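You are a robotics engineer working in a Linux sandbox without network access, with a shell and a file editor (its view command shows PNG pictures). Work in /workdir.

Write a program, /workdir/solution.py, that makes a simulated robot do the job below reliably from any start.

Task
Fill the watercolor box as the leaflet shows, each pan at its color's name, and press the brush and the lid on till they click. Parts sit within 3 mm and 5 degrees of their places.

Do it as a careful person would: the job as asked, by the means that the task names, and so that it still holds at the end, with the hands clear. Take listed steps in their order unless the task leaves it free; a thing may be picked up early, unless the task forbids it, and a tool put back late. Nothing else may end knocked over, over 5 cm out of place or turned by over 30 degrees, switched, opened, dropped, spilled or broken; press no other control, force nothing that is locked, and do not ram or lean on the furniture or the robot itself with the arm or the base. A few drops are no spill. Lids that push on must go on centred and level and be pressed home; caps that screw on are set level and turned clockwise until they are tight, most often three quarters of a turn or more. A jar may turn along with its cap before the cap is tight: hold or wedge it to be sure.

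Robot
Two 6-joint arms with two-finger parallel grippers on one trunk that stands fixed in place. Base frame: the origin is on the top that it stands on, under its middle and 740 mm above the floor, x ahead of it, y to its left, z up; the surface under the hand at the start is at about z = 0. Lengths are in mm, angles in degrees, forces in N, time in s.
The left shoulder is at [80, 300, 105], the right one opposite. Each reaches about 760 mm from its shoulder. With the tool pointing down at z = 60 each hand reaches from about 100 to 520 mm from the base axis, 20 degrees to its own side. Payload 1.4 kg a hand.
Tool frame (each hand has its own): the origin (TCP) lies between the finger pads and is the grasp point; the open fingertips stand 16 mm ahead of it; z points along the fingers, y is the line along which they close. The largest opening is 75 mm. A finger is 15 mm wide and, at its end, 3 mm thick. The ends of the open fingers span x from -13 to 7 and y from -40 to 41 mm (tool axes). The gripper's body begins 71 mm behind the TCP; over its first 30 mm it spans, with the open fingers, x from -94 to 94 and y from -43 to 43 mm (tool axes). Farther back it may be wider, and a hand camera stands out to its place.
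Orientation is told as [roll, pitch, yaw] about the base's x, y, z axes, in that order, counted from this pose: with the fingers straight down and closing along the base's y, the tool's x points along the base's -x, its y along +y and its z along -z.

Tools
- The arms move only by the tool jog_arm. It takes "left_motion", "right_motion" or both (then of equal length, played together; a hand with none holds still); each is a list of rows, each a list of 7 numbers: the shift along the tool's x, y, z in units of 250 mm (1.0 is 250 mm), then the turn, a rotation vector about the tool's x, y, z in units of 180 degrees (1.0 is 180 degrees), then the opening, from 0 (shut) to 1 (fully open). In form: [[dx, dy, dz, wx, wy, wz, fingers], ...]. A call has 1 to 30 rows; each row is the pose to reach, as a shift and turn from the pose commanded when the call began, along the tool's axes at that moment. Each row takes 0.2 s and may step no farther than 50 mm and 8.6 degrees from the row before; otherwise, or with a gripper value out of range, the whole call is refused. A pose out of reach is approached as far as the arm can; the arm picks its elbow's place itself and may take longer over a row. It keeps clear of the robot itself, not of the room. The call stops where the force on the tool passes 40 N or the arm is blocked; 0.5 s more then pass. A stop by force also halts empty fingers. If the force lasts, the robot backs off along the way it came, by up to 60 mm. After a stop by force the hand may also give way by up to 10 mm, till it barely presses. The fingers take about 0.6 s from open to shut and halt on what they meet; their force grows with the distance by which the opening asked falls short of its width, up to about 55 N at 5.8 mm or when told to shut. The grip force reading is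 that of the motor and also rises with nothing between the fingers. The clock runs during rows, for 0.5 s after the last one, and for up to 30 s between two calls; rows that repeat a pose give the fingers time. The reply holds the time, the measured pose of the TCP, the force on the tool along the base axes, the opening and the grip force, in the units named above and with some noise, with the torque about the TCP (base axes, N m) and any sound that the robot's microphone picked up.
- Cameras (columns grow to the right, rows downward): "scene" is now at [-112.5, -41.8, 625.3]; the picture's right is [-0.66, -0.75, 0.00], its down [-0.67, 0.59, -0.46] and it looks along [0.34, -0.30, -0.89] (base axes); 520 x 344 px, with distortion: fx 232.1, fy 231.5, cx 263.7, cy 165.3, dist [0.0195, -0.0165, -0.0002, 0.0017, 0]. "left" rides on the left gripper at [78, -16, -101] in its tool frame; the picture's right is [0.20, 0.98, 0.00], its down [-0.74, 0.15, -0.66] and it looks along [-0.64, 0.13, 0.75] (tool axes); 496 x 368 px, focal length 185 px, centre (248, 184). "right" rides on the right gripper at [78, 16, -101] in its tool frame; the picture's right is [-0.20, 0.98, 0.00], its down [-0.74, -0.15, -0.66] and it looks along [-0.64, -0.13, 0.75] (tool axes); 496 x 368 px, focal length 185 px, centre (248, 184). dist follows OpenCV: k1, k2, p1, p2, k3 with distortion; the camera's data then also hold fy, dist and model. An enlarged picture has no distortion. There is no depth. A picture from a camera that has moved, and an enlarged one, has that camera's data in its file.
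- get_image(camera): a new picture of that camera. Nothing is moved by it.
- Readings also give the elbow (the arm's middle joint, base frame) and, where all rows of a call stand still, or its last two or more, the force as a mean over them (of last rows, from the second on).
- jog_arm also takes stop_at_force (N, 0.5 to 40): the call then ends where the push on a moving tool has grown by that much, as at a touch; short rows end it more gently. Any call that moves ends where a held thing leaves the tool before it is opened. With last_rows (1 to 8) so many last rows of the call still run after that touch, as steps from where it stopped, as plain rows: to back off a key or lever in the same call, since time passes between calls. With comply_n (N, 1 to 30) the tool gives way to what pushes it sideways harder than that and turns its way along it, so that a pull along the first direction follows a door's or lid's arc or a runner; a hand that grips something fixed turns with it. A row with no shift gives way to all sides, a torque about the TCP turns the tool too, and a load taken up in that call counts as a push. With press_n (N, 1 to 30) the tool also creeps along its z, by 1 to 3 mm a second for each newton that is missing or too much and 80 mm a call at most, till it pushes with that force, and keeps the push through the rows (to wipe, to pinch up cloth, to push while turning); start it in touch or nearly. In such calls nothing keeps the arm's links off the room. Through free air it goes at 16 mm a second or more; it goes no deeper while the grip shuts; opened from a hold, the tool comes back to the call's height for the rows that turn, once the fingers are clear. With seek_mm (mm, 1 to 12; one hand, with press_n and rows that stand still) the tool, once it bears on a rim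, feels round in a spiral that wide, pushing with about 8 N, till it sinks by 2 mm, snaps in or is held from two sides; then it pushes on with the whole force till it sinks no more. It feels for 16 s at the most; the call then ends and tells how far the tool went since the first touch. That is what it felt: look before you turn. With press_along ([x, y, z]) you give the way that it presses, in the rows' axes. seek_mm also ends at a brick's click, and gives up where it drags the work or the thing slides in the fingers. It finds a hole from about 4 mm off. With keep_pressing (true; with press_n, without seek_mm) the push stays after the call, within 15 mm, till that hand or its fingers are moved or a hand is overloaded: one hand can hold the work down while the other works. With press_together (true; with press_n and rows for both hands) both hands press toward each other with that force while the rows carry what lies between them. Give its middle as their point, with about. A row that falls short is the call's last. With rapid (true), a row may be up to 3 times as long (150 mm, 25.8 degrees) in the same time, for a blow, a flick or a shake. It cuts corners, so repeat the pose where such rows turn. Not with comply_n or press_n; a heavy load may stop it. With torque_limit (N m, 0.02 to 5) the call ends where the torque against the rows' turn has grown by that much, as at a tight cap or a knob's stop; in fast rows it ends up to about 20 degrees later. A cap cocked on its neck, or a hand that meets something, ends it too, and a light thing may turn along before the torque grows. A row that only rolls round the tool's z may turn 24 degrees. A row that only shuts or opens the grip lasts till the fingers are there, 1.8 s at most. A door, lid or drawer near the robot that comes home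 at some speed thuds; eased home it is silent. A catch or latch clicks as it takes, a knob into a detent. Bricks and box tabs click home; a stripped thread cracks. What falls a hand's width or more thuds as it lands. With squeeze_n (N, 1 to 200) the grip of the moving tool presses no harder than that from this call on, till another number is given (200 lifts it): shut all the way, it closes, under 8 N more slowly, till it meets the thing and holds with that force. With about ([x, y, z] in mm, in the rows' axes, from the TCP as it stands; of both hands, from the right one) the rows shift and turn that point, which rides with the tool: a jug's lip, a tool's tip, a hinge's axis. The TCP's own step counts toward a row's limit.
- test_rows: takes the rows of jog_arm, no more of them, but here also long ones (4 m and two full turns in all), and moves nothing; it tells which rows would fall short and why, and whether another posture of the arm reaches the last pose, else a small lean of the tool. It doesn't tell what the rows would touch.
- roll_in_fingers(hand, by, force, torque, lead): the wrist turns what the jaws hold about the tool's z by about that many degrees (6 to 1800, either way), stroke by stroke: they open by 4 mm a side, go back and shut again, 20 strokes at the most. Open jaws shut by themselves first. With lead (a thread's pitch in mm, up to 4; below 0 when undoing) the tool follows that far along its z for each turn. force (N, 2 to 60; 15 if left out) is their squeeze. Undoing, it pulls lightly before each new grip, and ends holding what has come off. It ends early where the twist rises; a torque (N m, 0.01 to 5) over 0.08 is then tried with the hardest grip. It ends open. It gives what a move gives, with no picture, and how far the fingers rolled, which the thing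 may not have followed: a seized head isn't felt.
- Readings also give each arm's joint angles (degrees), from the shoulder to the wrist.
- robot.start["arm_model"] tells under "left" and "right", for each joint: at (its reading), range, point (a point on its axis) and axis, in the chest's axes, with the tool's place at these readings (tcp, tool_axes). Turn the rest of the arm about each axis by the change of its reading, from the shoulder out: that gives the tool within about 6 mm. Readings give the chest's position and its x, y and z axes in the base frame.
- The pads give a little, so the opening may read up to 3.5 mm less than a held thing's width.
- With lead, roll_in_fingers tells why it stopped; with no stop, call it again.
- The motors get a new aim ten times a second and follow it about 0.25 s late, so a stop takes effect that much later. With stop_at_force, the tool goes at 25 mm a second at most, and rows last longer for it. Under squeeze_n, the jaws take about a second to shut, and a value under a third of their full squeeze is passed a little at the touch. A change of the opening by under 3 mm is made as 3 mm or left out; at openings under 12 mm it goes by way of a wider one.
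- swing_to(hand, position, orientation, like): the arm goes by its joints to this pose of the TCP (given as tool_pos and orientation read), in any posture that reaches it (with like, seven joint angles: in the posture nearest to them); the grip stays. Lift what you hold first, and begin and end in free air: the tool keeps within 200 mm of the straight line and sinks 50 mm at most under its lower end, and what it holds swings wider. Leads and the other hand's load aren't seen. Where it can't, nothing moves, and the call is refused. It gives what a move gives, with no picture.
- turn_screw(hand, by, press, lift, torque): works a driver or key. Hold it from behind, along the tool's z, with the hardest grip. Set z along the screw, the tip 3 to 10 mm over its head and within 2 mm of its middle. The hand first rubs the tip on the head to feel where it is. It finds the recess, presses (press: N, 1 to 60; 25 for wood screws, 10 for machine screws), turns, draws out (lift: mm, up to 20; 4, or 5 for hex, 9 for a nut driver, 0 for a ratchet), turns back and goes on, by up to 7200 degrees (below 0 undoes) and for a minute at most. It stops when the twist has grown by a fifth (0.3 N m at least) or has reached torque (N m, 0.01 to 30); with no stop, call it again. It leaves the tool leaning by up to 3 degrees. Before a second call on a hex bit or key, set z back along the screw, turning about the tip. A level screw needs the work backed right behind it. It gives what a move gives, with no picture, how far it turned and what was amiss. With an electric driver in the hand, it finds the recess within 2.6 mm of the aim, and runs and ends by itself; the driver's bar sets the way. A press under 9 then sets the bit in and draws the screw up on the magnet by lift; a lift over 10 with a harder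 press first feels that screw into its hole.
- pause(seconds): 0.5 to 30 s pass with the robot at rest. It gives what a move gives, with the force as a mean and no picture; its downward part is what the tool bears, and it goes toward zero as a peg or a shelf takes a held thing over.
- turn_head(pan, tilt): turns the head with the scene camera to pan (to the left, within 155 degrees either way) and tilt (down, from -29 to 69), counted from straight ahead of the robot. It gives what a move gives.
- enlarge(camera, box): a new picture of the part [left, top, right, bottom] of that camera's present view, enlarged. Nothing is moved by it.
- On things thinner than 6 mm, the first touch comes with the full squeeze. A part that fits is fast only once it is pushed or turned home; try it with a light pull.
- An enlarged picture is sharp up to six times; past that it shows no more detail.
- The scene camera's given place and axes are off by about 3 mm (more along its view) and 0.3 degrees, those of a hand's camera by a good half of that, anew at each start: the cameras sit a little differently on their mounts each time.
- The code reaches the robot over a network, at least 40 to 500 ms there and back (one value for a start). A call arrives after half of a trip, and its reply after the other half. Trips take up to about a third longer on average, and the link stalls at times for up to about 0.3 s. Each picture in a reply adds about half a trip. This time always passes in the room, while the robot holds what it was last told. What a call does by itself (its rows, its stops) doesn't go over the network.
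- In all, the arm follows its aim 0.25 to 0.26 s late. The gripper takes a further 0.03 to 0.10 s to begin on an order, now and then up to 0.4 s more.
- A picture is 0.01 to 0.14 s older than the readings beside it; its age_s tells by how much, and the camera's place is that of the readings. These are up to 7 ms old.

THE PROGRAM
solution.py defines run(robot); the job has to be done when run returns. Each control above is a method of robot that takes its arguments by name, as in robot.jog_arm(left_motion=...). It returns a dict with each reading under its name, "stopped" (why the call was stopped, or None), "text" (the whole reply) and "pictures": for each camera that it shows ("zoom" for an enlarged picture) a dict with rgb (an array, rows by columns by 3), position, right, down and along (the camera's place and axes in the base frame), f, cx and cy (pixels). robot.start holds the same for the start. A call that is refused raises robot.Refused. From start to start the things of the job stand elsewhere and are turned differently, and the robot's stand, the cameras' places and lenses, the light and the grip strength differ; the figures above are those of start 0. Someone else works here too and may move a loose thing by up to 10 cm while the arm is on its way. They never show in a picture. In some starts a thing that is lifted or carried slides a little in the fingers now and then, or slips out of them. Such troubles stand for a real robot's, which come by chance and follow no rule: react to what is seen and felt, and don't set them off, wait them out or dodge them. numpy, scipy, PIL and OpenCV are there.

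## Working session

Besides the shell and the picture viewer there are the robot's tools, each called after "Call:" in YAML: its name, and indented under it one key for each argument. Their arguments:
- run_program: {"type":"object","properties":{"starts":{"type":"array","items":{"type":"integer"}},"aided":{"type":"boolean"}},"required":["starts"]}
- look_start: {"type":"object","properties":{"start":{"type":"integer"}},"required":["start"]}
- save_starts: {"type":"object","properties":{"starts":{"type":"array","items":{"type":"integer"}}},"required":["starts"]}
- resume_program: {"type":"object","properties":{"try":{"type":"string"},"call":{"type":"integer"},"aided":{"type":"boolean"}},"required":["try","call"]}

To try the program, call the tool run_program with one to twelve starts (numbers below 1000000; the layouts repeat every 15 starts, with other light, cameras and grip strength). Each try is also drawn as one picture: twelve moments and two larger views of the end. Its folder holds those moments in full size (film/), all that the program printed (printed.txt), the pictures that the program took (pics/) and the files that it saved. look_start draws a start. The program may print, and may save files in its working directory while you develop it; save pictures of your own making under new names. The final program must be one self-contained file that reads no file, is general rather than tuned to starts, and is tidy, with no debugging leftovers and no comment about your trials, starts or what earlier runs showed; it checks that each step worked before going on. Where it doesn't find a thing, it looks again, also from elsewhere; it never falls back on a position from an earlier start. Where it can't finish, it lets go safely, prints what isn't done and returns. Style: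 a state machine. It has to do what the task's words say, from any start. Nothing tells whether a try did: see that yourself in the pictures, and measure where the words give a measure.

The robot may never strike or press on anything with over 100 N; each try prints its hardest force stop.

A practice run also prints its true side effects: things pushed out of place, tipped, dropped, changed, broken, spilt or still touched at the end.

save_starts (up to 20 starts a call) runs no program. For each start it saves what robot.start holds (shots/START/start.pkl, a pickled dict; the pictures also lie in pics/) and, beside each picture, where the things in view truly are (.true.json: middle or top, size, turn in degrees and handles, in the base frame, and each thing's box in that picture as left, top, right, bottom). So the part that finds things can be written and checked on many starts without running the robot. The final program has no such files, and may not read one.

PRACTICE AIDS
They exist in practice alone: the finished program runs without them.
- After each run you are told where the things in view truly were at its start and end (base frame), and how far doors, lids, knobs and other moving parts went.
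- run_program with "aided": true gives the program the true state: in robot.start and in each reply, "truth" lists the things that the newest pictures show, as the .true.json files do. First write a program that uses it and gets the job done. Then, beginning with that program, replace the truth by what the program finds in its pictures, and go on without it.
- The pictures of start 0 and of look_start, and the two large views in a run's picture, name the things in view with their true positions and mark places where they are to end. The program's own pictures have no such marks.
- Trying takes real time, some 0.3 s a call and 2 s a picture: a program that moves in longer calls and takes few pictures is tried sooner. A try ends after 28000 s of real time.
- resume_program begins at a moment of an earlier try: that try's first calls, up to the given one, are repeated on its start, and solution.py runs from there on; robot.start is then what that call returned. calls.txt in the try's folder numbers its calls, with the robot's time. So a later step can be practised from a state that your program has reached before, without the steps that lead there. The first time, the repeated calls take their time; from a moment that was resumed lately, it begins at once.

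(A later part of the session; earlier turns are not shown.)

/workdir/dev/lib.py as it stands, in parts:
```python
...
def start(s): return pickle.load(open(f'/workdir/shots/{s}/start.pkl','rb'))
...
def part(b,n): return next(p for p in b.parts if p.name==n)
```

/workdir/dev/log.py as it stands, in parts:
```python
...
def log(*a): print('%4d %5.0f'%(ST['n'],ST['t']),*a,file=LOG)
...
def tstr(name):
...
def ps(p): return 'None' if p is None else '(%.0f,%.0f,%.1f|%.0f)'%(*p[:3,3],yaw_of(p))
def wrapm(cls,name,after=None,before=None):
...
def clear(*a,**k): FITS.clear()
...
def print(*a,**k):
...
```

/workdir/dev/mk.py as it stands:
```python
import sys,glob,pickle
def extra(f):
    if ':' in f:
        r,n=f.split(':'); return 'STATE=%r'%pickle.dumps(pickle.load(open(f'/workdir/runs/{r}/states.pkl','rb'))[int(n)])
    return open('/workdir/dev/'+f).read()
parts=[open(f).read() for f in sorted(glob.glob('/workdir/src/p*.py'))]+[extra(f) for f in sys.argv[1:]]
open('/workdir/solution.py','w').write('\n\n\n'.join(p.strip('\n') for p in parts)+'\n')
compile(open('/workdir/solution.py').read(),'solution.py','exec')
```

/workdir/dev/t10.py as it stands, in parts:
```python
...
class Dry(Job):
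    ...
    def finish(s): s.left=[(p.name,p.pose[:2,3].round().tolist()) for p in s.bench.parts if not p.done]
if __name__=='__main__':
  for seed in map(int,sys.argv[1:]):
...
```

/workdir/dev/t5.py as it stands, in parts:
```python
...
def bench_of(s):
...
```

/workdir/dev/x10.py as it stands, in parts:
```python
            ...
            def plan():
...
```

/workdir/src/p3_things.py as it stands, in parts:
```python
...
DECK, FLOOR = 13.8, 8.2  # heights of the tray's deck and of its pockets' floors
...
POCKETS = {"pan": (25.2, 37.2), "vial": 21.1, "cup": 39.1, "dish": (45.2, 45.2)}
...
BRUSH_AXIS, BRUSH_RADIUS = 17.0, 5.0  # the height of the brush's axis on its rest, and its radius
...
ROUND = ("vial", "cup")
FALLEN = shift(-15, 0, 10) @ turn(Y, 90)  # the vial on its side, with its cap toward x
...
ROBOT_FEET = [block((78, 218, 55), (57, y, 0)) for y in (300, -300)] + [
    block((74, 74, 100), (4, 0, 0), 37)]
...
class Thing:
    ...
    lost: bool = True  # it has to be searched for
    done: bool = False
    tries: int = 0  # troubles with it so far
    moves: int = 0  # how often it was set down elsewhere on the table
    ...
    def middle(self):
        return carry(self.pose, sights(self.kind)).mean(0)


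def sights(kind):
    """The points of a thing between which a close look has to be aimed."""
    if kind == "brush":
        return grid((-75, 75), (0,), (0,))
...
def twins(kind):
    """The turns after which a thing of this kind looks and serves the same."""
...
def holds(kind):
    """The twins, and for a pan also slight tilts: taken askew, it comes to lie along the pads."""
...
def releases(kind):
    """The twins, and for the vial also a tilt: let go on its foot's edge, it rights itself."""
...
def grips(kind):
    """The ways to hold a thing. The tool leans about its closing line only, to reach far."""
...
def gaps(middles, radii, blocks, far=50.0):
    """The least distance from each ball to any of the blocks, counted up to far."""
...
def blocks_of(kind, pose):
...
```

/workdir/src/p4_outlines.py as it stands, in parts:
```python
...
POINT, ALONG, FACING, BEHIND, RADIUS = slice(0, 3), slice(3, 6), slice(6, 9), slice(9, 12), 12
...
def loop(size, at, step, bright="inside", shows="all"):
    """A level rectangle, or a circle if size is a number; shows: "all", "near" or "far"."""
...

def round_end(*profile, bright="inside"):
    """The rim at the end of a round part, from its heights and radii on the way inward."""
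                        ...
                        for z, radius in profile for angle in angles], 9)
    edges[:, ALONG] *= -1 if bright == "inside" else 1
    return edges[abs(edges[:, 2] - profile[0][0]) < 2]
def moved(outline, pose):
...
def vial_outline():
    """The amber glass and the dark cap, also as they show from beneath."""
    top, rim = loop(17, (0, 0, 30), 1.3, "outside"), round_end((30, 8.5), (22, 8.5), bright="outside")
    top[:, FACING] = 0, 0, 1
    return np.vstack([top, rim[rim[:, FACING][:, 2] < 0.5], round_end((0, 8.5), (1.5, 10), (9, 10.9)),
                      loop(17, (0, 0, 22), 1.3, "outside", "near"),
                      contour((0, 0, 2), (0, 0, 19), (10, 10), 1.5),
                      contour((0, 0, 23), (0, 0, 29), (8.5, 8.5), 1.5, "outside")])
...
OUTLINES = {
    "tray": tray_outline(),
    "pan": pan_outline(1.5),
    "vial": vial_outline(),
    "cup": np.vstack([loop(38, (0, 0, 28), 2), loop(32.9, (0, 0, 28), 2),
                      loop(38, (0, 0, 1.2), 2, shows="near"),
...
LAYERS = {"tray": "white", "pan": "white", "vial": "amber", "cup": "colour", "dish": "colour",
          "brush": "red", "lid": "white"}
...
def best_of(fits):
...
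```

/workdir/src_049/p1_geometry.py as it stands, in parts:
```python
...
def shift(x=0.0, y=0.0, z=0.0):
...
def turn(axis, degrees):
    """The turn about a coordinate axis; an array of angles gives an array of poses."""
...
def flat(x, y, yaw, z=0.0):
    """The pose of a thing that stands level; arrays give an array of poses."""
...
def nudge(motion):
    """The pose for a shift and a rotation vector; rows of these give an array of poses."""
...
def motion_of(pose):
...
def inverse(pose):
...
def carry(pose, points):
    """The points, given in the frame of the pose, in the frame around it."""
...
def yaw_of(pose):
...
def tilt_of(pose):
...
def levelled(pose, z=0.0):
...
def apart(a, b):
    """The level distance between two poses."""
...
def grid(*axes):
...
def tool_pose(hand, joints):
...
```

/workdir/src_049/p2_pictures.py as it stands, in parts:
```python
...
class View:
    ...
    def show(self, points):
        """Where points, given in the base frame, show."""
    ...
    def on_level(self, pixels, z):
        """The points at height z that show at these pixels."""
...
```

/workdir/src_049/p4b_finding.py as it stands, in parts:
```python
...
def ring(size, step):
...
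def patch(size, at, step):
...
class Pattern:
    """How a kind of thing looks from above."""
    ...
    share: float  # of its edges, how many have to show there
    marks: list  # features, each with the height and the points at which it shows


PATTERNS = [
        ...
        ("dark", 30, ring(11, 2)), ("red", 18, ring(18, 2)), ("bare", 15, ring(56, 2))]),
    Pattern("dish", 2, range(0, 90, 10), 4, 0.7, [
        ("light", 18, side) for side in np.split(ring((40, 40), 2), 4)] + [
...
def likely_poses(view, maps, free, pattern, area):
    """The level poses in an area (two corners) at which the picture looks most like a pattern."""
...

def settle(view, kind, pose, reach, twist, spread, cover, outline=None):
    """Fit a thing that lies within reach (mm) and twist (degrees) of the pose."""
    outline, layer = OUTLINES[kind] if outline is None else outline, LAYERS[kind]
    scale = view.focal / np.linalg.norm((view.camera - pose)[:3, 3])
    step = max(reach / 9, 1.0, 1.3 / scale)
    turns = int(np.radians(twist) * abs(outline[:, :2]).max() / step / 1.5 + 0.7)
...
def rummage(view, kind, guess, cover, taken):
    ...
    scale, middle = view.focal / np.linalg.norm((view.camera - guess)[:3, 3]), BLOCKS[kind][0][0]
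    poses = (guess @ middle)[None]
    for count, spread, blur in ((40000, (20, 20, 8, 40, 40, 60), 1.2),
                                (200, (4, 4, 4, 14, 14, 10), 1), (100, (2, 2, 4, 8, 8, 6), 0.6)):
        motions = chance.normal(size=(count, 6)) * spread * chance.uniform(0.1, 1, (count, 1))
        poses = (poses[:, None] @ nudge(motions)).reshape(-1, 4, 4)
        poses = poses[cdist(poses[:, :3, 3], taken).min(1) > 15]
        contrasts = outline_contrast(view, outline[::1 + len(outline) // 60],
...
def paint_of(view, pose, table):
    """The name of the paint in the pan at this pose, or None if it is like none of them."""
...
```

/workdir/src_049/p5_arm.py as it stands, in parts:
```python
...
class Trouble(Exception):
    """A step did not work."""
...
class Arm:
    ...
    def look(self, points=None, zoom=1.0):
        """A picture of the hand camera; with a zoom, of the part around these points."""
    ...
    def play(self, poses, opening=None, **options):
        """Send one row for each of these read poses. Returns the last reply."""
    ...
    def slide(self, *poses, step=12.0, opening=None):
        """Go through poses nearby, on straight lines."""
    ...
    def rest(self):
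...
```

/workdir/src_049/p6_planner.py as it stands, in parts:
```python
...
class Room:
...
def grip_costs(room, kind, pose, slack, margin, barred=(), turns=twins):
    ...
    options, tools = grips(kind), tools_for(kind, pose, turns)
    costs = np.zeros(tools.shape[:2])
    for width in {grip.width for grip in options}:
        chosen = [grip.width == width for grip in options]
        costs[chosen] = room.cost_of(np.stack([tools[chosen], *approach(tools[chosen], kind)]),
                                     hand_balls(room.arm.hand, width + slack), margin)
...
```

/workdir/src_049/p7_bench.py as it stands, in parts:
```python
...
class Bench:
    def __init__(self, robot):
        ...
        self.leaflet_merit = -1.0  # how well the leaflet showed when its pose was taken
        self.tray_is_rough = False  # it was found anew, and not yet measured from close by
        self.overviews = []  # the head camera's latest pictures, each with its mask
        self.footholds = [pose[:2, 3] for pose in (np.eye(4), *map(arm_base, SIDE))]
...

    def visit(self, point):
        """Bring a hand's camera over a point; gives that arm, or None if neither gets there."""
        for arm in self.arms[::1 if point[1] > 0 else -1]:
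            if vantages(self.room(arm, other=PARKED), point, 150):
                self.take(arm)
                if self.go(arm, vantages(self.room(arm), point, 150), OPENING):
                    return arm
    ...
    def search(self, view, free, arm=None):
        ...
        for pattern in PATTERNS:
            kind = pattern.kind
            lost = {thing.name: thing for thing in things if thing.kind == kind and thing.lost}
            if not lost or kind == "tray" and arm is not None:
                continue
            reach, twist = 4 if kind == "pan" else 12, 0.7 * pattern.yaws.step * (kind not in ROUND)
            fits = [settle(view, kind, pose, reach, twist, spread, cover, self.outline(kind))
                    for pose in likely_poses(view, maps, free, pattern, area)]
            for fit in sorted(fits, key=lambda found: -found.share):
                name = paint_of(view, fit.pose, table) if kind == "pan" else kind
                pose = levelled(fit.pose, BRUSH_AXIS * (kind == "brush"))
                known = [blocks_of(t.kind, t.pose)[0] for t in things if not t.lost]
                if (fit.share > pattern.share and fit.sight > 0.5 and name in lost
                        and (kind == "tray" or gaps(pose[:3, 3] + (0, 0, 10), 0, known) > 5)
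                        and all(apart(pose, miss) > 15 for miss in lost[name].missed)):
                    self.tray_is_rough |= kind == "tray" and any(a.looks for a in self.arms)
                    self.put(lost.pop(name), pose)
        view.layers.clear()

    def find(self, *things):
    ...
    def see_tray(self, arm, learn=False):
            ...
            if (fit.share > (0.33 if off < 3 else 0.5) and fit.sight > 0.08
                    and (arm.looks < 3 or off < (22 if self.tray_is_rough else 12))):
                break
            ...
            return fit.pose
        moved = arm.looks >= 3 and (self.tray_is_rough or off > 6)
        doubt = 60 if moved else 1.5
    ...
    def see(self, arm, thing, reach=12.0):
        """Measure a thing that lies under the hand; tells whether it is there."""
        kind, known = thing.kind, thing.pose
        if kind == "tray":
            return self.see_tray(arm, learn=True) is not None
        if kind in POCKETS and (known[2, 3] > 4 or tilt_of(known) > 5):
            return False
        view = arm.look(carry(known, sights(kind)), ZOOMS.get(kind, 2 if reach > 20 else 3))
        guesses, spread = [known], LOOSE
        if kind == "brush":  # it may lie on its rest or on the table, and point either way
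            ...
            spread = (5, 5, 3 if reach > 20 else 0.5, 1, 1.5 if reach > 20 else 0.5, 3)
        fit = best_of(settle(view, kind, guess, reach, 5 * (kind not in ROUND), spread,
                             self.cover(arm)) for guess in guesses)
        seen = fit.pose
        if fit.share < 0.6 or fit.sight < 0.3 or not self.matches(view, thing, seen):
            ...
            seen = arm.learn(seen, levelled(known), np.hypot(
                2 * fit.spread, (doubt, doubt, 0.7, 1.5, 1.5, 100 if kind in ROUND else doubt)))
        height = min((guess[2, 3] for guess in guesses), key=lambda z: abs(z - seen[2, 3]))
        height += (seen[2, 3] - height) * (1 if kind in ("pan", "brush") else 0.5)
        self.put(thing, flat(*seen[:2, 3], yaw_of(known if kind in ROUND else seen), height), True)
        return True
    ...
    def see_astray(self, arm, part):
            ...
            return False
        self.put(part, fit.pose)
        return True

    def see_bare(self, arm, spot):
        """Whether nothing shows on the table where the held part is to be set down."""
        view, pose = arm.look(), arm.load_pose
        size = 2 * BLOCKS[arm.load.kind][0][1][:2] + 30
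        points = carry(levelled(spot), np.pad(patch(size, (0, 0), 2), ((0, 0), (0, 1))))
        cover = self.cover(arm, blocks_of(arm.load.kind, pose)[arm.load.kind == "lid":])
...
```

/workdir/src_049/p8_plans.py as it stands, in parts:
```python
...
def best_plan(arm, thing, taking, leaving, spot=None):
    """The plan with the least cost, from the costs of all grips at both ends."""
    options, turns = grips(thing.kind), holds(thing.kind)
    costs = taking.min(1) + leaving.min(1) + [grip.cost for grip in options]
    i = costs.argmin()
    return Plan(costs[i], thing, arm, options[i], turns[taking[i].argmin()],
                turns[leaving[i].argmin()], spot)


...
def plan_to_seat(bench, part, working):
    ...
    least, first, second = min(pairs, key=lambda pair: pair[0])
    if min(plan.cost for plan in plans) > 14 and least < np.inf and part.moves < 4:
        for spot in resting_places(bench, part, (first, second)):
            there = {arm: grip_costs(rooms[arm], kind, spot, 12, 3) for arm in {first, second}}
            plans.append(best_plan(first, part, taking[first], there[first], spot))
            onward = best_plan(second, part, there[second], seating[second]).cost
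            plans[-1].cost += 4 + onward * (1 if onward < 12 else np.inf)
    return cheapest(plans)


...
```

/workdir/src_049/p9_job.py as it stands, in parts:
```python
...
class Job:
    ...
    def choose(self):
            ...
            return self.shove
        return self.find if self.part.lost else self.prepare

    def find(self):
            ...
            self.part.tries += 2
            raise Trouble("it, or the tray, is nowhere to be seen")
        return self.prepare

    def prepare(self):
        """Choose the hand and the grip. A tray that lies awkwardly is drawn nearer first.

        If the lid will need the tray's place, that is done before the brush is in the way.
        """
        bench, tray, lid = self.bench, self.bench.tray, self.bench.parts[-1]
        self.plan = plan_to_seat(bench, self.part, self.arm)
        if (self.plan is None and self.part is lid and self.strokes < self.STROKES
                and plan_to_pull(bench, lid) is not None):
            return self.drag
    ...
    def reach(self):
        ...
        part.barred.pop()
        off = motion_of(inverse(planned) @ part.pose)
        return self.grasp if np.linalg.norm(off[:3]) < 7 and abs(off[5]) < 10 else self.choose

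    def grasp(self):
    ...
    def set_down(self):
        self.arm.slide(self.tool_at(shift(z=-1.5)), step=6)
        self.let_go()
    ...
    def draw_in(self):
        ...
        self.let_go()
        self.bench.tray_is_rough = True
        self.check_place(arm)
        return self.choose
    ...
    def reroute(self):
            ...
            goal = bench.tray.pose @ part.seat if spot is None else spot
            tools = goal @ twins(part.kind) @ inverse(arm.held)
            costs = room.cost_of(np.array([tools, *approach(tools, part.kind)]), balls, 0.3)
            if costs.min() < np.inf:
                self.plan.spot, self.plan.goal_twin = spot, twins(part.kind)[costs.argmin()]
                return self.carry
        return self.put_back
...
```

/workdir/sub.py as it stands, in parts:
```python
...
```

View /workdir/pics/a.png

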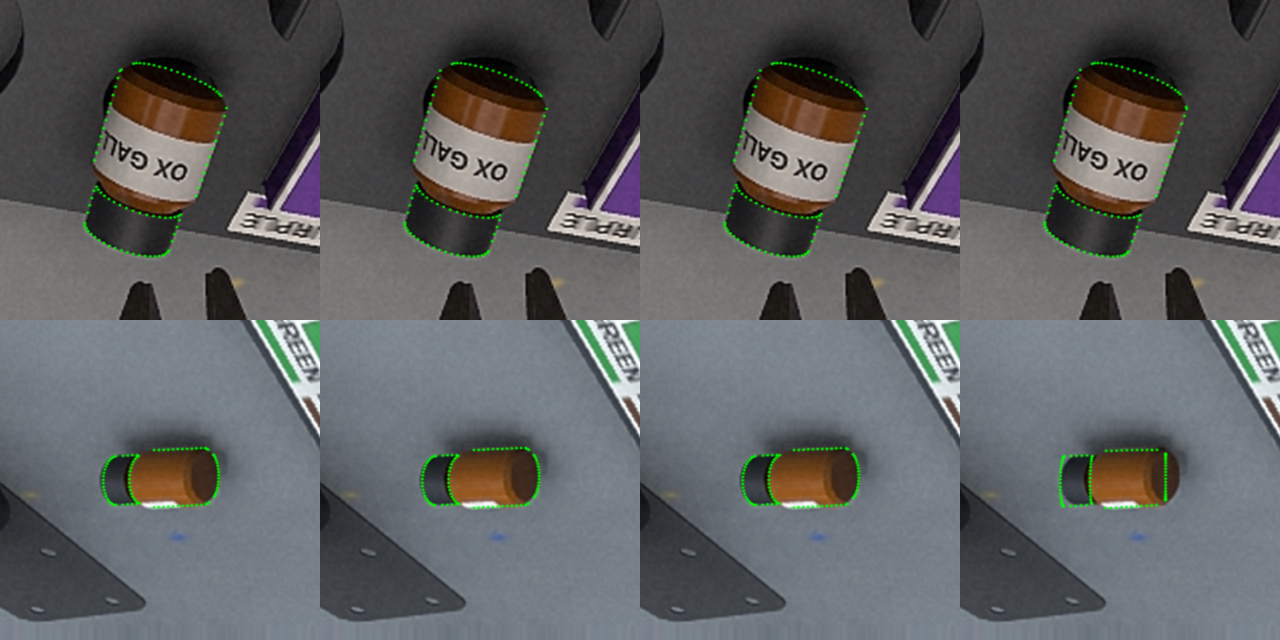

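```bash
cd /workdir; PYTHONPATH=. python3 - <<'EOF'
from sub import sub
sub('''    top, rim = loop(17, (0, 0, 30), 1.3, "outside"), round_end((30, 8.5), (22, 8.5), bright="outside")
    top[:, FACING] = 0, 0, 1
    return np.vstack([top, rim[rim[:, FACING][:, 2] < 0.5], round_end((0, 8.5), (1.5, 10), (9, 10.9)),
                      loop(17, (0, 0, 22), 1.3, "outside", "near"),
''','''    top, rim = loop(17, (0, 0, 30), 1.3, "outside"), round_end((30, 8.5), (22, 8.5), dark=True)
    top[:, FACING] = 0, 0, 1
    return np.vstack([top, rim[rim[:, FACING][:, 2] < 0.5],
                      loop(17, (0, 0, 22), 1.3, "outside", "near"),
                      round_end((0, 8.5), (1.5, 10), (9, 10.9)),
''')
sub('def round_end(*profile, bright="inside"):','def round_end(*profile, dark=False):')
sub('edges[:, ALONG] *= -1 if bright == "inside" else 1','edges[:, ALONG] *= 1 if dark else -1')
# Thing.rough
sub('''    done: bool = False
''','''    rough: bool = False  # it was found anew, and has to be measured from close by
    done: bool = False
''')
sub('''        self.tray_is_rough = False  # it was found anew, and not yet measured from close by
''','')
sub('''off < (22 if self.tray_is_rough else 12)''','''off < (22 if tray.rough else 12)''')
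sub('''(self.tray_is_rough or off > 6)''','''(tray.rough or off > 6)''')
sub('''            self.tray_is_rough = False
''','''            tray.rough = False
''')
sub('''        self.bench.tray_is_rough = True
''','''        tray.rough = True
''')
# patterns
sub('''    marks: list  # features, each with the height and the points at which it shows
''','''    marks: list  # features, each with the height and the points at which it shows
    fallen: bool = False
''')
sub('''    Pattern("dish", 2, range(0, 90, 10)''','''    Pattern("vial", 2, range(0, 360, 15), 16, 0.5, [
        ("red", 10, patch((20, 16), (-5, 0), 2)), ("dark", 10, patch((6, 12), (11, 0), 2)),
        ("not red", 10, ring((46, 36), 2))], fallen=True),
    Pattern("dish", 2, range(0, 90, 10)''')
sub('''            kind = pattern.kind
            lost = {thing.name: thing for thing in things if thing.kind == kind and thing.lost}
            if not lost or kind == "tray" and arm is not None:
                continue
            reach, twist = 4 if kind == "pan" else 12, 0.7 * pattern.yaws.step * (kind not in ROUND)
            fits = [settle(view, kind, pose, reach, twist, spread, cover, self.outline(kind))
                    for pose in likely_poses(view, maps, free, pattern, area)]
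            for fit in sorted(fits, key=lambda found: -found.share):
                name = paint_of(view, fit.pose, table) if kind == "pan" else kind
                pose = levelled(fit.pose, BRUSH_AXIS * (kind == "brush"))
                known = [blocks_of(t.kind, t.pose)[0] for t in things if not t.lost]
                if (fit.share > pattern.share and fit.sight > 0.5 and name in lost
                        and (kind == "tray" or gaps(pose[:3, 3] + (0, 0, 10), 0, known) > 5)
                        and all(apart(pose, miss) > 15 for miss in lost[name].missed)):
                    self.tray_is_rough |= kind == "tray" and any(a.looks for a in self.arms)
                    self.put(lost.pop(name), pose)
        view.layers.clear()
''','''            kind, stance = pattern.kind, FALLEN if pattern.fallen else np.eye(4)
            lost = {thing.name: thing for thing in things
                    if thing.kind == kind and thing.lost and (thing.tries or not pattern.fallen)}
            if not lost or kind == "tray" and arm is not None:
                continue
            reach, twist = 4 if kind == "pan" else 12, 0.7 * max(pattern.yaws[:2])
            fits = [settle(view, kind, pose, reach, twist, spread, cover,
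                           moved(self.outline(kind), stance))
                    for pose in likely_poses(view, maps, free, pattern, area)]
            for fit in sorted(fits, key=lambda found: -found.share):
                name = paint_of(view, fit.pose, table) if kind == "pan" else kind
                if fit.share > pattern.share and fit.sight > 0.5 and name in lost:
                    self.take_note(lost[name], self.grounded(view, lost[name], fit.pose) @ stance)
        view.layers.clear()

    def grounded(self, view, thing, pose):
        """The level pose of a thing that shows at this one; after a mishap, it may be on the deck."""
        if thing.kind in POCKETS and thing.tries and not self.tray.lost:
            spot = view.on_level(view.show(pose[:3, 3] + (0, 0, 10)), DECK + 10)
            if gaps(spot, 0, self.deck()) < 10.1:
                return flat(*spot[:2], yaw_of(pose), DECK)
        return levelled(pose, BRUSH_AXIS * (thing.kind == "brush"))

    def take_note(self, thing, pose):
        """Note where a lost thing shows, unless another lies there or it was missed there."""
        known = [blocks_of(t.kind, t.pose)[0] for t in (self.tray, *self.parts) if not t.lost]
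        if (thing.lost and all(apart(pose, miss) > 15 for miss in thing.missed)
                and (thing is self.tray or gaps(pose[:3, 3] + (0, 0, 10), 0, known) > 5)):
            self.put(thing, pose)
            thing.rough = (any(arm.looks for arm in self.arms) if thing is self.tray
                           else thing.kind in POCKETS and pose[2, 3] > 0)
''')
# visit
sub('''    def visit(self, point):''','''    def visit(self, point, distance=150):''')
sub('''vantages(self.room(arm, other=PARKED), point, 150)''','''vantages(self.room(arm, other=PARKED), point, distance)''')
sub('''vantages(self.room(arm), point, 150)''','''vantages(self.room(arm), point, distance)''')
# see
sub('''        kind, known = thing.kind, thing.pose
        if kind == "tray":
            return self.see_tray(arm, learn=True) is not None
        if kind in POCKETS and (known[2, 3] > 4 or tilt_of(known) > 5):
            return False
        view = arm.look(carry(known, sights(kind)), ZOOMS.get(kind, 2 if reach > 20 else 3))
''','''        kind = thing.kind
        if kind == "tray":
            return self.see_tray(arm, learn=True) is not None
        stance = FALLEN if thing.fallen else np.eye(4)
        known, twist = thing.pose @ inverse(stance), 12 if thing.fallen else 5 * (kind not in ROUND)
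        if kind in POCKETS and (known[2, 3] > 4 or tilt_of(known) > 5):
            return False
        view = arm.look(carry(thing.pose, sights(kind)), ZOOMS.get(kind, 2 if reach > 20 else 3))
''')
sub('''        fit = best_of(settle(view, kind, guess, reach, 5 * (kind not in ROUND), spread,
                             self.cover(arm)) for guess in guesses)
''','''        fit = best_of(settle(view, kind, guess, reach, twist, spread, self.cover(arm),
                             moved(OUTLINES[kind], stance)) for guess in guesses)
''')
sub('''(doubt, doubt, 0.7, 1.5, 1.5, 100 if kind in ROUND else doubt)))''','''(doubt, doubt, 0.7, 1.5, 1.5, doubt if twist else 100)))''')
sub('''        self.put(thing, flat(*seen[:2, 3], yaw_of(known if kind in ROUND else seen), height), True)''',
'''        self.put(thing, flat(*seen[:2, 3], yaw_of(seen if twist else known), height) @ stance, True)''')
sub('''def settle(view, kind, pose, reach, twist, spread, cover, outline=None):
    """Fit a thing that lies within reach (mm) and twist (degrees) of the pose."""
    outline, layer = OUTLINES[kind] if outline is None else outline, LAYERS[kind]
    scale = view.focal / np.linalg.norm((view.camera - pose)[:3, 3])
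''','''def settle(view, kind, pose, reach, twist, spread, cover, outline):
    """Fit a thing that lies within reach (mm) and twist (degrees) of the pose."""
    layer, scale = LAYERS[kind], view.focal / np.linalg.norm((view.camera - pose)[:3, 3])
''')
sub('''        return carry(self.pose, sights(self.kind)).mean(0)
''','''        return carry(self.pose, sights(self.kind)).mean(0)

    @property
    def fallen(self):
        return self.kind == "vial" and tilt_of(self.pose) > 45
''')
sub('''        self.put(part, fit.pose)
        return True
''','''        self.put(part, fit.pose)
        if part.fallen:  # its x is to point down, and on the table it lies level
            part.pose = min(fit.pose @ turn(Z, np.arange(360)), key=lambda pose: pose[2, 0])
            side = part.pose @ inverse(FALLEN)
            if tilt_of(side) < 15 and side[2, 3] < 6:
                part.pose = levelled(side) @ FALLEN
        return True
''')
# rummage
sub('''    poses = (guess @ middle)[None]
    for count, spread, blur in ((40000, (20, 20, 8, 40, 40, 60), 1.2),
                                (200, (4, 4, 4, 14, 14, 10), 1), (100, (2, 2, 4, 8, 8, 6), 0.6)):
        motions = chance.normal(size=(count, 6)) * spread * chance.uniform(0.1, 1, (count, 1))
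        poses = (poses[:, None] @ nudge(motions)).reshape(-1, 4, 4)
''','''    poses, tilt = (guess @ middle)[None], 130 if kind == "vial" else 40
    for count, spread, blur in ((40000, (20, 20, 8, tilt, tilt, 60), 2 if kind == "vial" else 1.2),
                                (200, (4, 4, 4, 14, 14, 10), 1), (100, (2, 2, 4, 8, 8, 6), 0.6)):
        motions = chance.normal(size=(count, 6)) * spread * chance.uniform(0.1, 1, (count, 1))
        shifts, turns = nudge(motions * (1, 1, 1, 0, 0, 0)), nudge(motions * (0, 0, 0, 1, 1, 1))
        poses = (shifts @ poses[:, None] @ turns).reshape(-1, 4, 4)
''')
# plans
sub('''    options, turns = grips(thing.kind), holds(thing.kind)
    costs = taking.min(1) + leaving.min(1) + [grip.cost for grip in options]
    i = costs.argmin()
    return Plan(costs[i], thing, arm, options[i], turns[taking[i].argmin()],
                turns[leaving[i].argmin()], spot)
''','''    options = grips(thing.kind)
    costs = taking.min(1) + leaving.min(1) + [grip.cost for grip in options]
    i = costs.argmin()
    return Plan(costs[i], thing, arm, options[i], holds(thing.kind)[taking[i].argmin()],
                releases(thing.kind)[leaving[i].argmin()], spot)
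''')
sub('''    if min(plan.cost for plan in plans) > 14 and least < np.inf and part.moves < 4:
        for spot in resting_places(bench, part, (first, second)):
            there = {arm: grip_costs(rooms[arm], kind, spot, 12, 3) for arm in {first, second}}
            plans.append(best_plan(first, part, taking[first], there[first], spot))
            onward = best_plan(second, part, there[second], seating[second]).cost
            plans[-1].cost += 4 + onward * (1 if onward < 12 else np.inf)
    return cheapest(plans)
''','''    if min(plan.cost for plan in plans) > 14 and least < np.inf and part.moves < 4 + part.tries:
        for spot in resting_places(bench, part, (first, second)):
            leaving = grip_costs(rooms[first], kind, spot, 12, 3, turns=releases)
            plans.append(best_plan(first, part, taking[first], leaving, spot))
            there = grip_costs(rooms[second], kind, spot, 12, 3)
            onward = best_plan(second, part, there, seating[second]).cost
            plans[-1].cost += 4 + onward * (1 if onward < 12 else np.inf)
        if part.fallen and cheapest(plans) is None:
            return plan_to_lay_down(bench, part, rooms[first], taking[first])
    return cheapest(plans)


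def plan_to_lay_down(bench, vial, room, taking):
    """A plan that lays the fallen vial where it can be taken so as to stand it up; or None."""
    arm, plans = room.arm, []
    for spot in resting_places(bench, vial, [arm])[:3]:
        standing = grip_costs(room, "vial", spot, 12, 3, turns=releases)
        for lying in spot @ turn(Z, np.arange(0, 360, 45)) @ FALLEN:
            there = grip_costs(room, "vial", lying, 12, 1)
            plans.append(best_plan(arm, vial, taking, there, lying))
            plans[-1].cost += best_plan(arm, vial, there, standing).cost
    return cheapest(plans)
''')
# job
sub('''        return self.find if self.part.lost else self.prepare
''','''        return self.find if self.part.lost else self.inspect if self.part.rough else self.prepare
''')
sub('''            raise Trouble("it, or the tray, is nowhere to be seen")
        return self.prepare
''','''            raise Trouble("it, or the tray, is nowhere to be seen")
        return self.inspect if self.part.rough else self.prepare

    def inspect(self):
        """Look from close by how a part lies that has fallen."""
        self.part.rough = False
        arm = self.bench.visit(self.part.middle, 70)
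        if arm is not None:
            self.arm = arm
            self.check_place(arm)
        return self.choose
''')
sub('''        off = motion_of(inverse(planned) @ part.pose)
        return self.grasp if np.linalg.norm(off[:3]) < 7 and abs(off[5]) < 10 else self.choose
''','''        off = np.linalg.norm(motion_of(inverse(planned) @ part.pose).reshape(2, 3), axis=1)
        return self.grasp if off[0] < 7 and off[1] < 10 else self.choose
''')
sub('''self.arm.slide(self.tool_at(shift(z=-1.5)), step=6)''','''self.arm.slide(shift(z=-1.5) @ self.tool_at(np.eye(4)), step=6)''')
sub('''            tools = goal @ twins(part.kind) @ inverse(arm.held)
            costs = room.cost_of(np.array([tools, *approach(tools, part.kind)]), balls, 0.3)
            if costs.min() < np.inf:
                self.plan.spot, self.plan.goal_twin = spot, twins(part.kind)[costs.argmin()]
''','''            turns = twins(part.kind) if spot is None else releases(part.kind)
            tools = goal @ turns @ inverse(arm.held)
            costs = room.cost_of(np.array([tools, *approach(tools, part.kind)]), balls, 0.3)
            if costs.min() < np.inf:
                self.plan.spot = spot
                self.plan.goal_twin = turns[np.argmin(costs + 5 * turns[:, 2, 3])]
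''')
EOF
cd dev; sed -i 's/\[rummage\]//' t14.py; sed -i 's/for off in .*:/for off in ((0,0),(10,8),(-15,12),(20,-20),(30,0),(0,-32),(-25,-25),(-40,10)):/' t14.py; python3 t14.py; cat > t15.py <<'EOF'
from t10 import *
# dry planning of a fallen vial
def trial(seed,where=None):
    rng=np.random.default_rng(seed+999); B=bench_of(seed%15)
    B.bare_spots=lambda r,lane:B.table_spots()[gaps(B.table_spots()+(0,0,2),r,[*B.blocks(),*ROBOT_FEET,*lane])>0]
    for a in B.arms:
        a.taught=True; a.looks=5
        def follow(way,opening=None,a=a): a.joints=way[-1]; a.width=opening or a.width
        a.follow=follow
    v=part(B,'vial')
    for p in B.parts[:10]: p.done=True
    B.put(B.tray,B.tray.pose)
    for p in B.parts[11:]: p.tries=99
    if where is None:
        for k in range(200):
            a,b=v.pose[:2,3],(B.tray.pose@v.seat)[:2,3]; xy=a+(b-a)*rng.uniform(0,1.1)+rng.normal(size=2)*40
            z=DECK*(gaps(np.r_[xy,0],0,B.deck())<-0.0001+0) ; z=DECK*(gaps(np.r_[xy,5],0,B.deck())<0)
            where=flat(*xy,rng.uniform(0,360),z)
            pts=carry(where,grid((-8,0,8),(0,),(10,)))
            if gaps(pts,9.5,B.blocks(v)+ROBOT_FEET).min()>0: break
    B.put(v,where@FALLEN); v.tries=1
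    J=Dry(B); t0=time.time(); J.run()
    print(seed,'OK' if v.done else 'FAIL',where[:3,3].round(),round(yaw_of(where)),'edge %.0f'%gaps(where[:3,3]+(0,0,5),0,B.deck()),*J.out,'%.0fs'%(time.time()-t0),flush=True)
if __name__=='__main__':
    if sys.argv[1]=='x':
        for yaw in range(0,360,60): trial(0,flat(165,-309,yaw))
    else:
        for s in range(int(sys.argv[1]),int(sys.argv[2])): trial(s)
EOF
(python3 t15.py x | grep -v "^Not\|^The" > f1.txt &  python3 t15.py 0 15 | grep -v "^Not\|^The" > f2.txt; wait); cat f1.txt f2.txt
```

```text
[ 419.63 -238.06   23.  ] (418, -237, 23)
(0, 0) 0.97/1.00 [ 419.92 -239.65   23.38] tilt 63 1.2s
(10, 8) 0.96/1.00 [ 419.83 -239.64   23.47] tilt 63 1.4s
(-15, 12) 0.97/1.00 [ 419.59 -239.64   23.69] tilt 63 1.4s
(20, -20) 0.94/1.00 [ 419.62 -239.64   23.66] tilt 63 1.2s
(30, 0) 0.96/1.00 [ 419.66 -239.65   23.63] tilt 63 1.2s
(0, -32) 0.96/1.00 [ 419.7  -239.64   23.58] tilt 63 1.1s
(-25, -25) 0.95/1.00 [ 419.78 -239.64   23.52] tilt 63 1.2s
(-40, 10) 0.72/1.00 [ 425.31 -239.32   19.31] tilt 55 1.2s
[ 168.48 -306.24   10.  ] (165, -309, 10)
(0, 0) 0.89/1.00 [ 162.37 -312.22    3.2 ] tilt 85 1.1s
(10, 8) 0.89/1.00 [ 164.11 -310.9     4.76] tilt 85 1.2s
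(-15, 12) 0.89/1.00 [ 162.2  -312.34    3.06] tilt 85 1.1s
(20, -20) 0.90/1.00 [ 162.9  -311.82    3.66] tilt 85 1.3s
(30, 0) 0.90/1.00 [ 163.87 -311.09    4.55] tilt 85 1.3s
(0, -32) 0.89/1.00 [ 164.17 -310.87    4.83] tilt 85 1.5s
(-25, -25) 0.89/1.00 [ 163.13 -311.66    3.85] tilt 86 1.6s
(-40, 10) 0.89/1.00 [ 162.61 -312.06    3.42] tilt 86 1.6s
Still running in the background as job /tmp/bash_jobs.1000/f57410309830 (pid 15273).
```

```bash
cd /workdir/dev; kill -- -$(cat /tmp/bash_jobs.1000/f57410309830/pid); sleep 1; pkill -f t15.py; cat f1.txt f2.txt; cat > t16.py <<'EOF'
from t15 import *
import cProfile,pstats
B=bench_of(0); v=part(B,'vial'); B.put(v,flat(250,-309,30)@FALLEN)
arm=B.arms[1]; room=B.room(arm,v,other=PARKED)
for pose,t in((v.pose,twins),(flat(300,-300,0),twins),(flat(300,-300,0),releases)):
    t0=time.time(); c=grip_costs(room,'vial',pose,12,1,turns=t); print(c.shape,np.isfinite(c).sum(),'%.2fs'%(time.time()-t0)); print(c.min(1).round(0))
EOF
timeout 100 python3 t16.py
```

```text
(40, 24) 0 0.08s
[inf inf inf inf inf inf inf inf inf inf inf inf inf inf inf inf inf inf inf inf inf inf inf inf inf inf inf inf inf inf inf inf inf inf inf inf inf inf inf inf]
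(40, 24) 0 0.61s
[inf inf inf inf inf inf inf inf inf inf inf inf inf inf inf inf inf inf inf inf inf inf inf inf inf inf inf inf inf inf inf inf inf inf inf inf inf inf inf inf]
(40, 72) 82 2.68s
[inf inf inf inf inf inf inf inf inf inf inf inf inf inf 12. 12. 12. 12. 12. 12. 12. 12. inf inf inf inf inf inf inf inf inf inf inf inf inf inf inf inf inf inf]
```

```bash
cd /workdir; PYTHONPATH=. python3 - <<'EOF'
from sub import sub
sub('''    costs = np.zeros(tools.shape[:2])
    for width in {grip.width for grip in options}:
        chosen = [grip.width == width for grip in options]
''','''    costs, widths = np.full(tools.shape[:2], np.inf), np.array([[grip.width] for grip in options])
    for width in np.unique(widths):
        chosen = (widths == width) & (tools[..., 2, 2] < -0.6)  # the hand has to come from above
''')
EOF
cd dev; cat > t16.py <<'EOF'
from t15 import *
B=bench_of(0); v=part(B,'vial'); print(B.tray.pose[:2,3],v.pose[:2,3]); P=flat(*v.pose[:2,3],0)
for p in B.parts[:10]: p.pose=None
B.put(v,P@turn(Z,30)@FALLEN)
arm=B.arms[1]; room=B.room(arm,v,other=PARKED)
for pose,t in((v.pose,twins),(P,twins),(P,releases)):
    t0=time.time(); c=grip_costs(room,'vial',pose,12,1,turns=t); print(c.shape,np.isfinite(c).sum(),'%.2fs'%(time.time()-t0)); print(c.min(1).round(0))
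EOF
timeout 100 python3 t16.py; cat > t17.py <<'EOF'
from t15 import *
Dry.STEPS=12
trial(0,flat(165,-309,60)); trial(3)
EOF
timeout 100 python3 t17.py
```

```text
[ 293. -309.] [ 147. -271.]
(40, 24) 0 0.11s
[inf inf inf inf inf inf inf inf inf inf inf inf inf inf inf inf inf inf inf inf inf inf inf inf inf inf inf inf inf inf inf inf inf inf inf inf inf inf inf inf]
(40, 24) 36 0.56s
[33. inf  9. inf  0. inf  0. inf 20. inf 28. 35. inf  5. inf  1. inf  0. inf  1. inf 24. inf inf inf inf inf inf inf inf inf inf inf inf inf inf inf inf inf inf]
(40, 72) 81 1.59s
[12. 23.  9. inf  0. inf  0. inf 15. inf 12. 12. 15.  5. inf  1. inf  0. inf  1. inf 13. inf 27. inf 39. inf inf inf inf inf inf inf inf inf inf inf inf inf inf]
0 OK [ 165. -309.    0.] 60 edge 50 via:r43S via:r28S via:r1 37s
3 OK [ 105. -103.    0.] 140 edge 50 via:r41S via:r29S via:r1 25s
```

```bash
cd /workdir/dev; cat > dropvial.py <<'EOF'
def SETUP(job):
    b=job.bench; rng=np.random.default_rng(int(abs(sum(b.robot.start['left_tool_pos']))*1000+abs(sum(b.robot.start['right_tool_pos']))*77)%100000)
    for p in b.parts:
        if p.name not in ('vial',): p.tries=job.TRIES
    left=[3]; carry_,insert,check=job.carry,job.insert,job.check
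    def drop(arm,way=None):
        log('  FAULT drop',ps(arm.load_pose)); left[0]-=1
        if way is None: arm.set_fingers(arm.width+8)
        else: arm.play(tool_pose(arm.hand,way),arm.width+8)
        arm.set_fingers(0); arm.rest(); raise Trouble('FAULT dropped')
    def fine(): return job.part.name=='vial' and left[0]>1 and not job.part.fallen and job.plan.spot is None and tilt_of(job.part.pose)<20
    def bad_carry():
        if fine() and rng.random()<0.7:
            arm=job.arm; follow=arm.follow
            def f(way,opening=None):
                del arm.follow; k=int(rng.integers(0,max(len(way)-3,1)))
                if k: follow(way[:k])
                drop(arm,way[k:k+4])
            arm.follow=f
        return carry_()
    def bad_insert():
        if fine():
            a=rng.uniform(0,6.3); r=rng.uniform(4,9); job.arm.slide(shift(r*np.cos(a),r*np.sin(a),rng.uniform(0,15))@job.arm.pose); drop(job.arm)
        return insert()
    job.carry,job.insert=bad_carry,bad_insert
wrapm(Job,'inspect',before=lambda s:log('INSPECT',ps(s.part.pose),tstr('vial')))
wrapm(Bench,'see_astray',lambda s,r,b,arm,p:log('  see_astray',r,'mid',p.middle,'tilt %.0f'%tilt_of(p.pose),tstr(p.name)))
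EOF
python3 mk.py log.py dropvial.py
```

```text
(no output)
```

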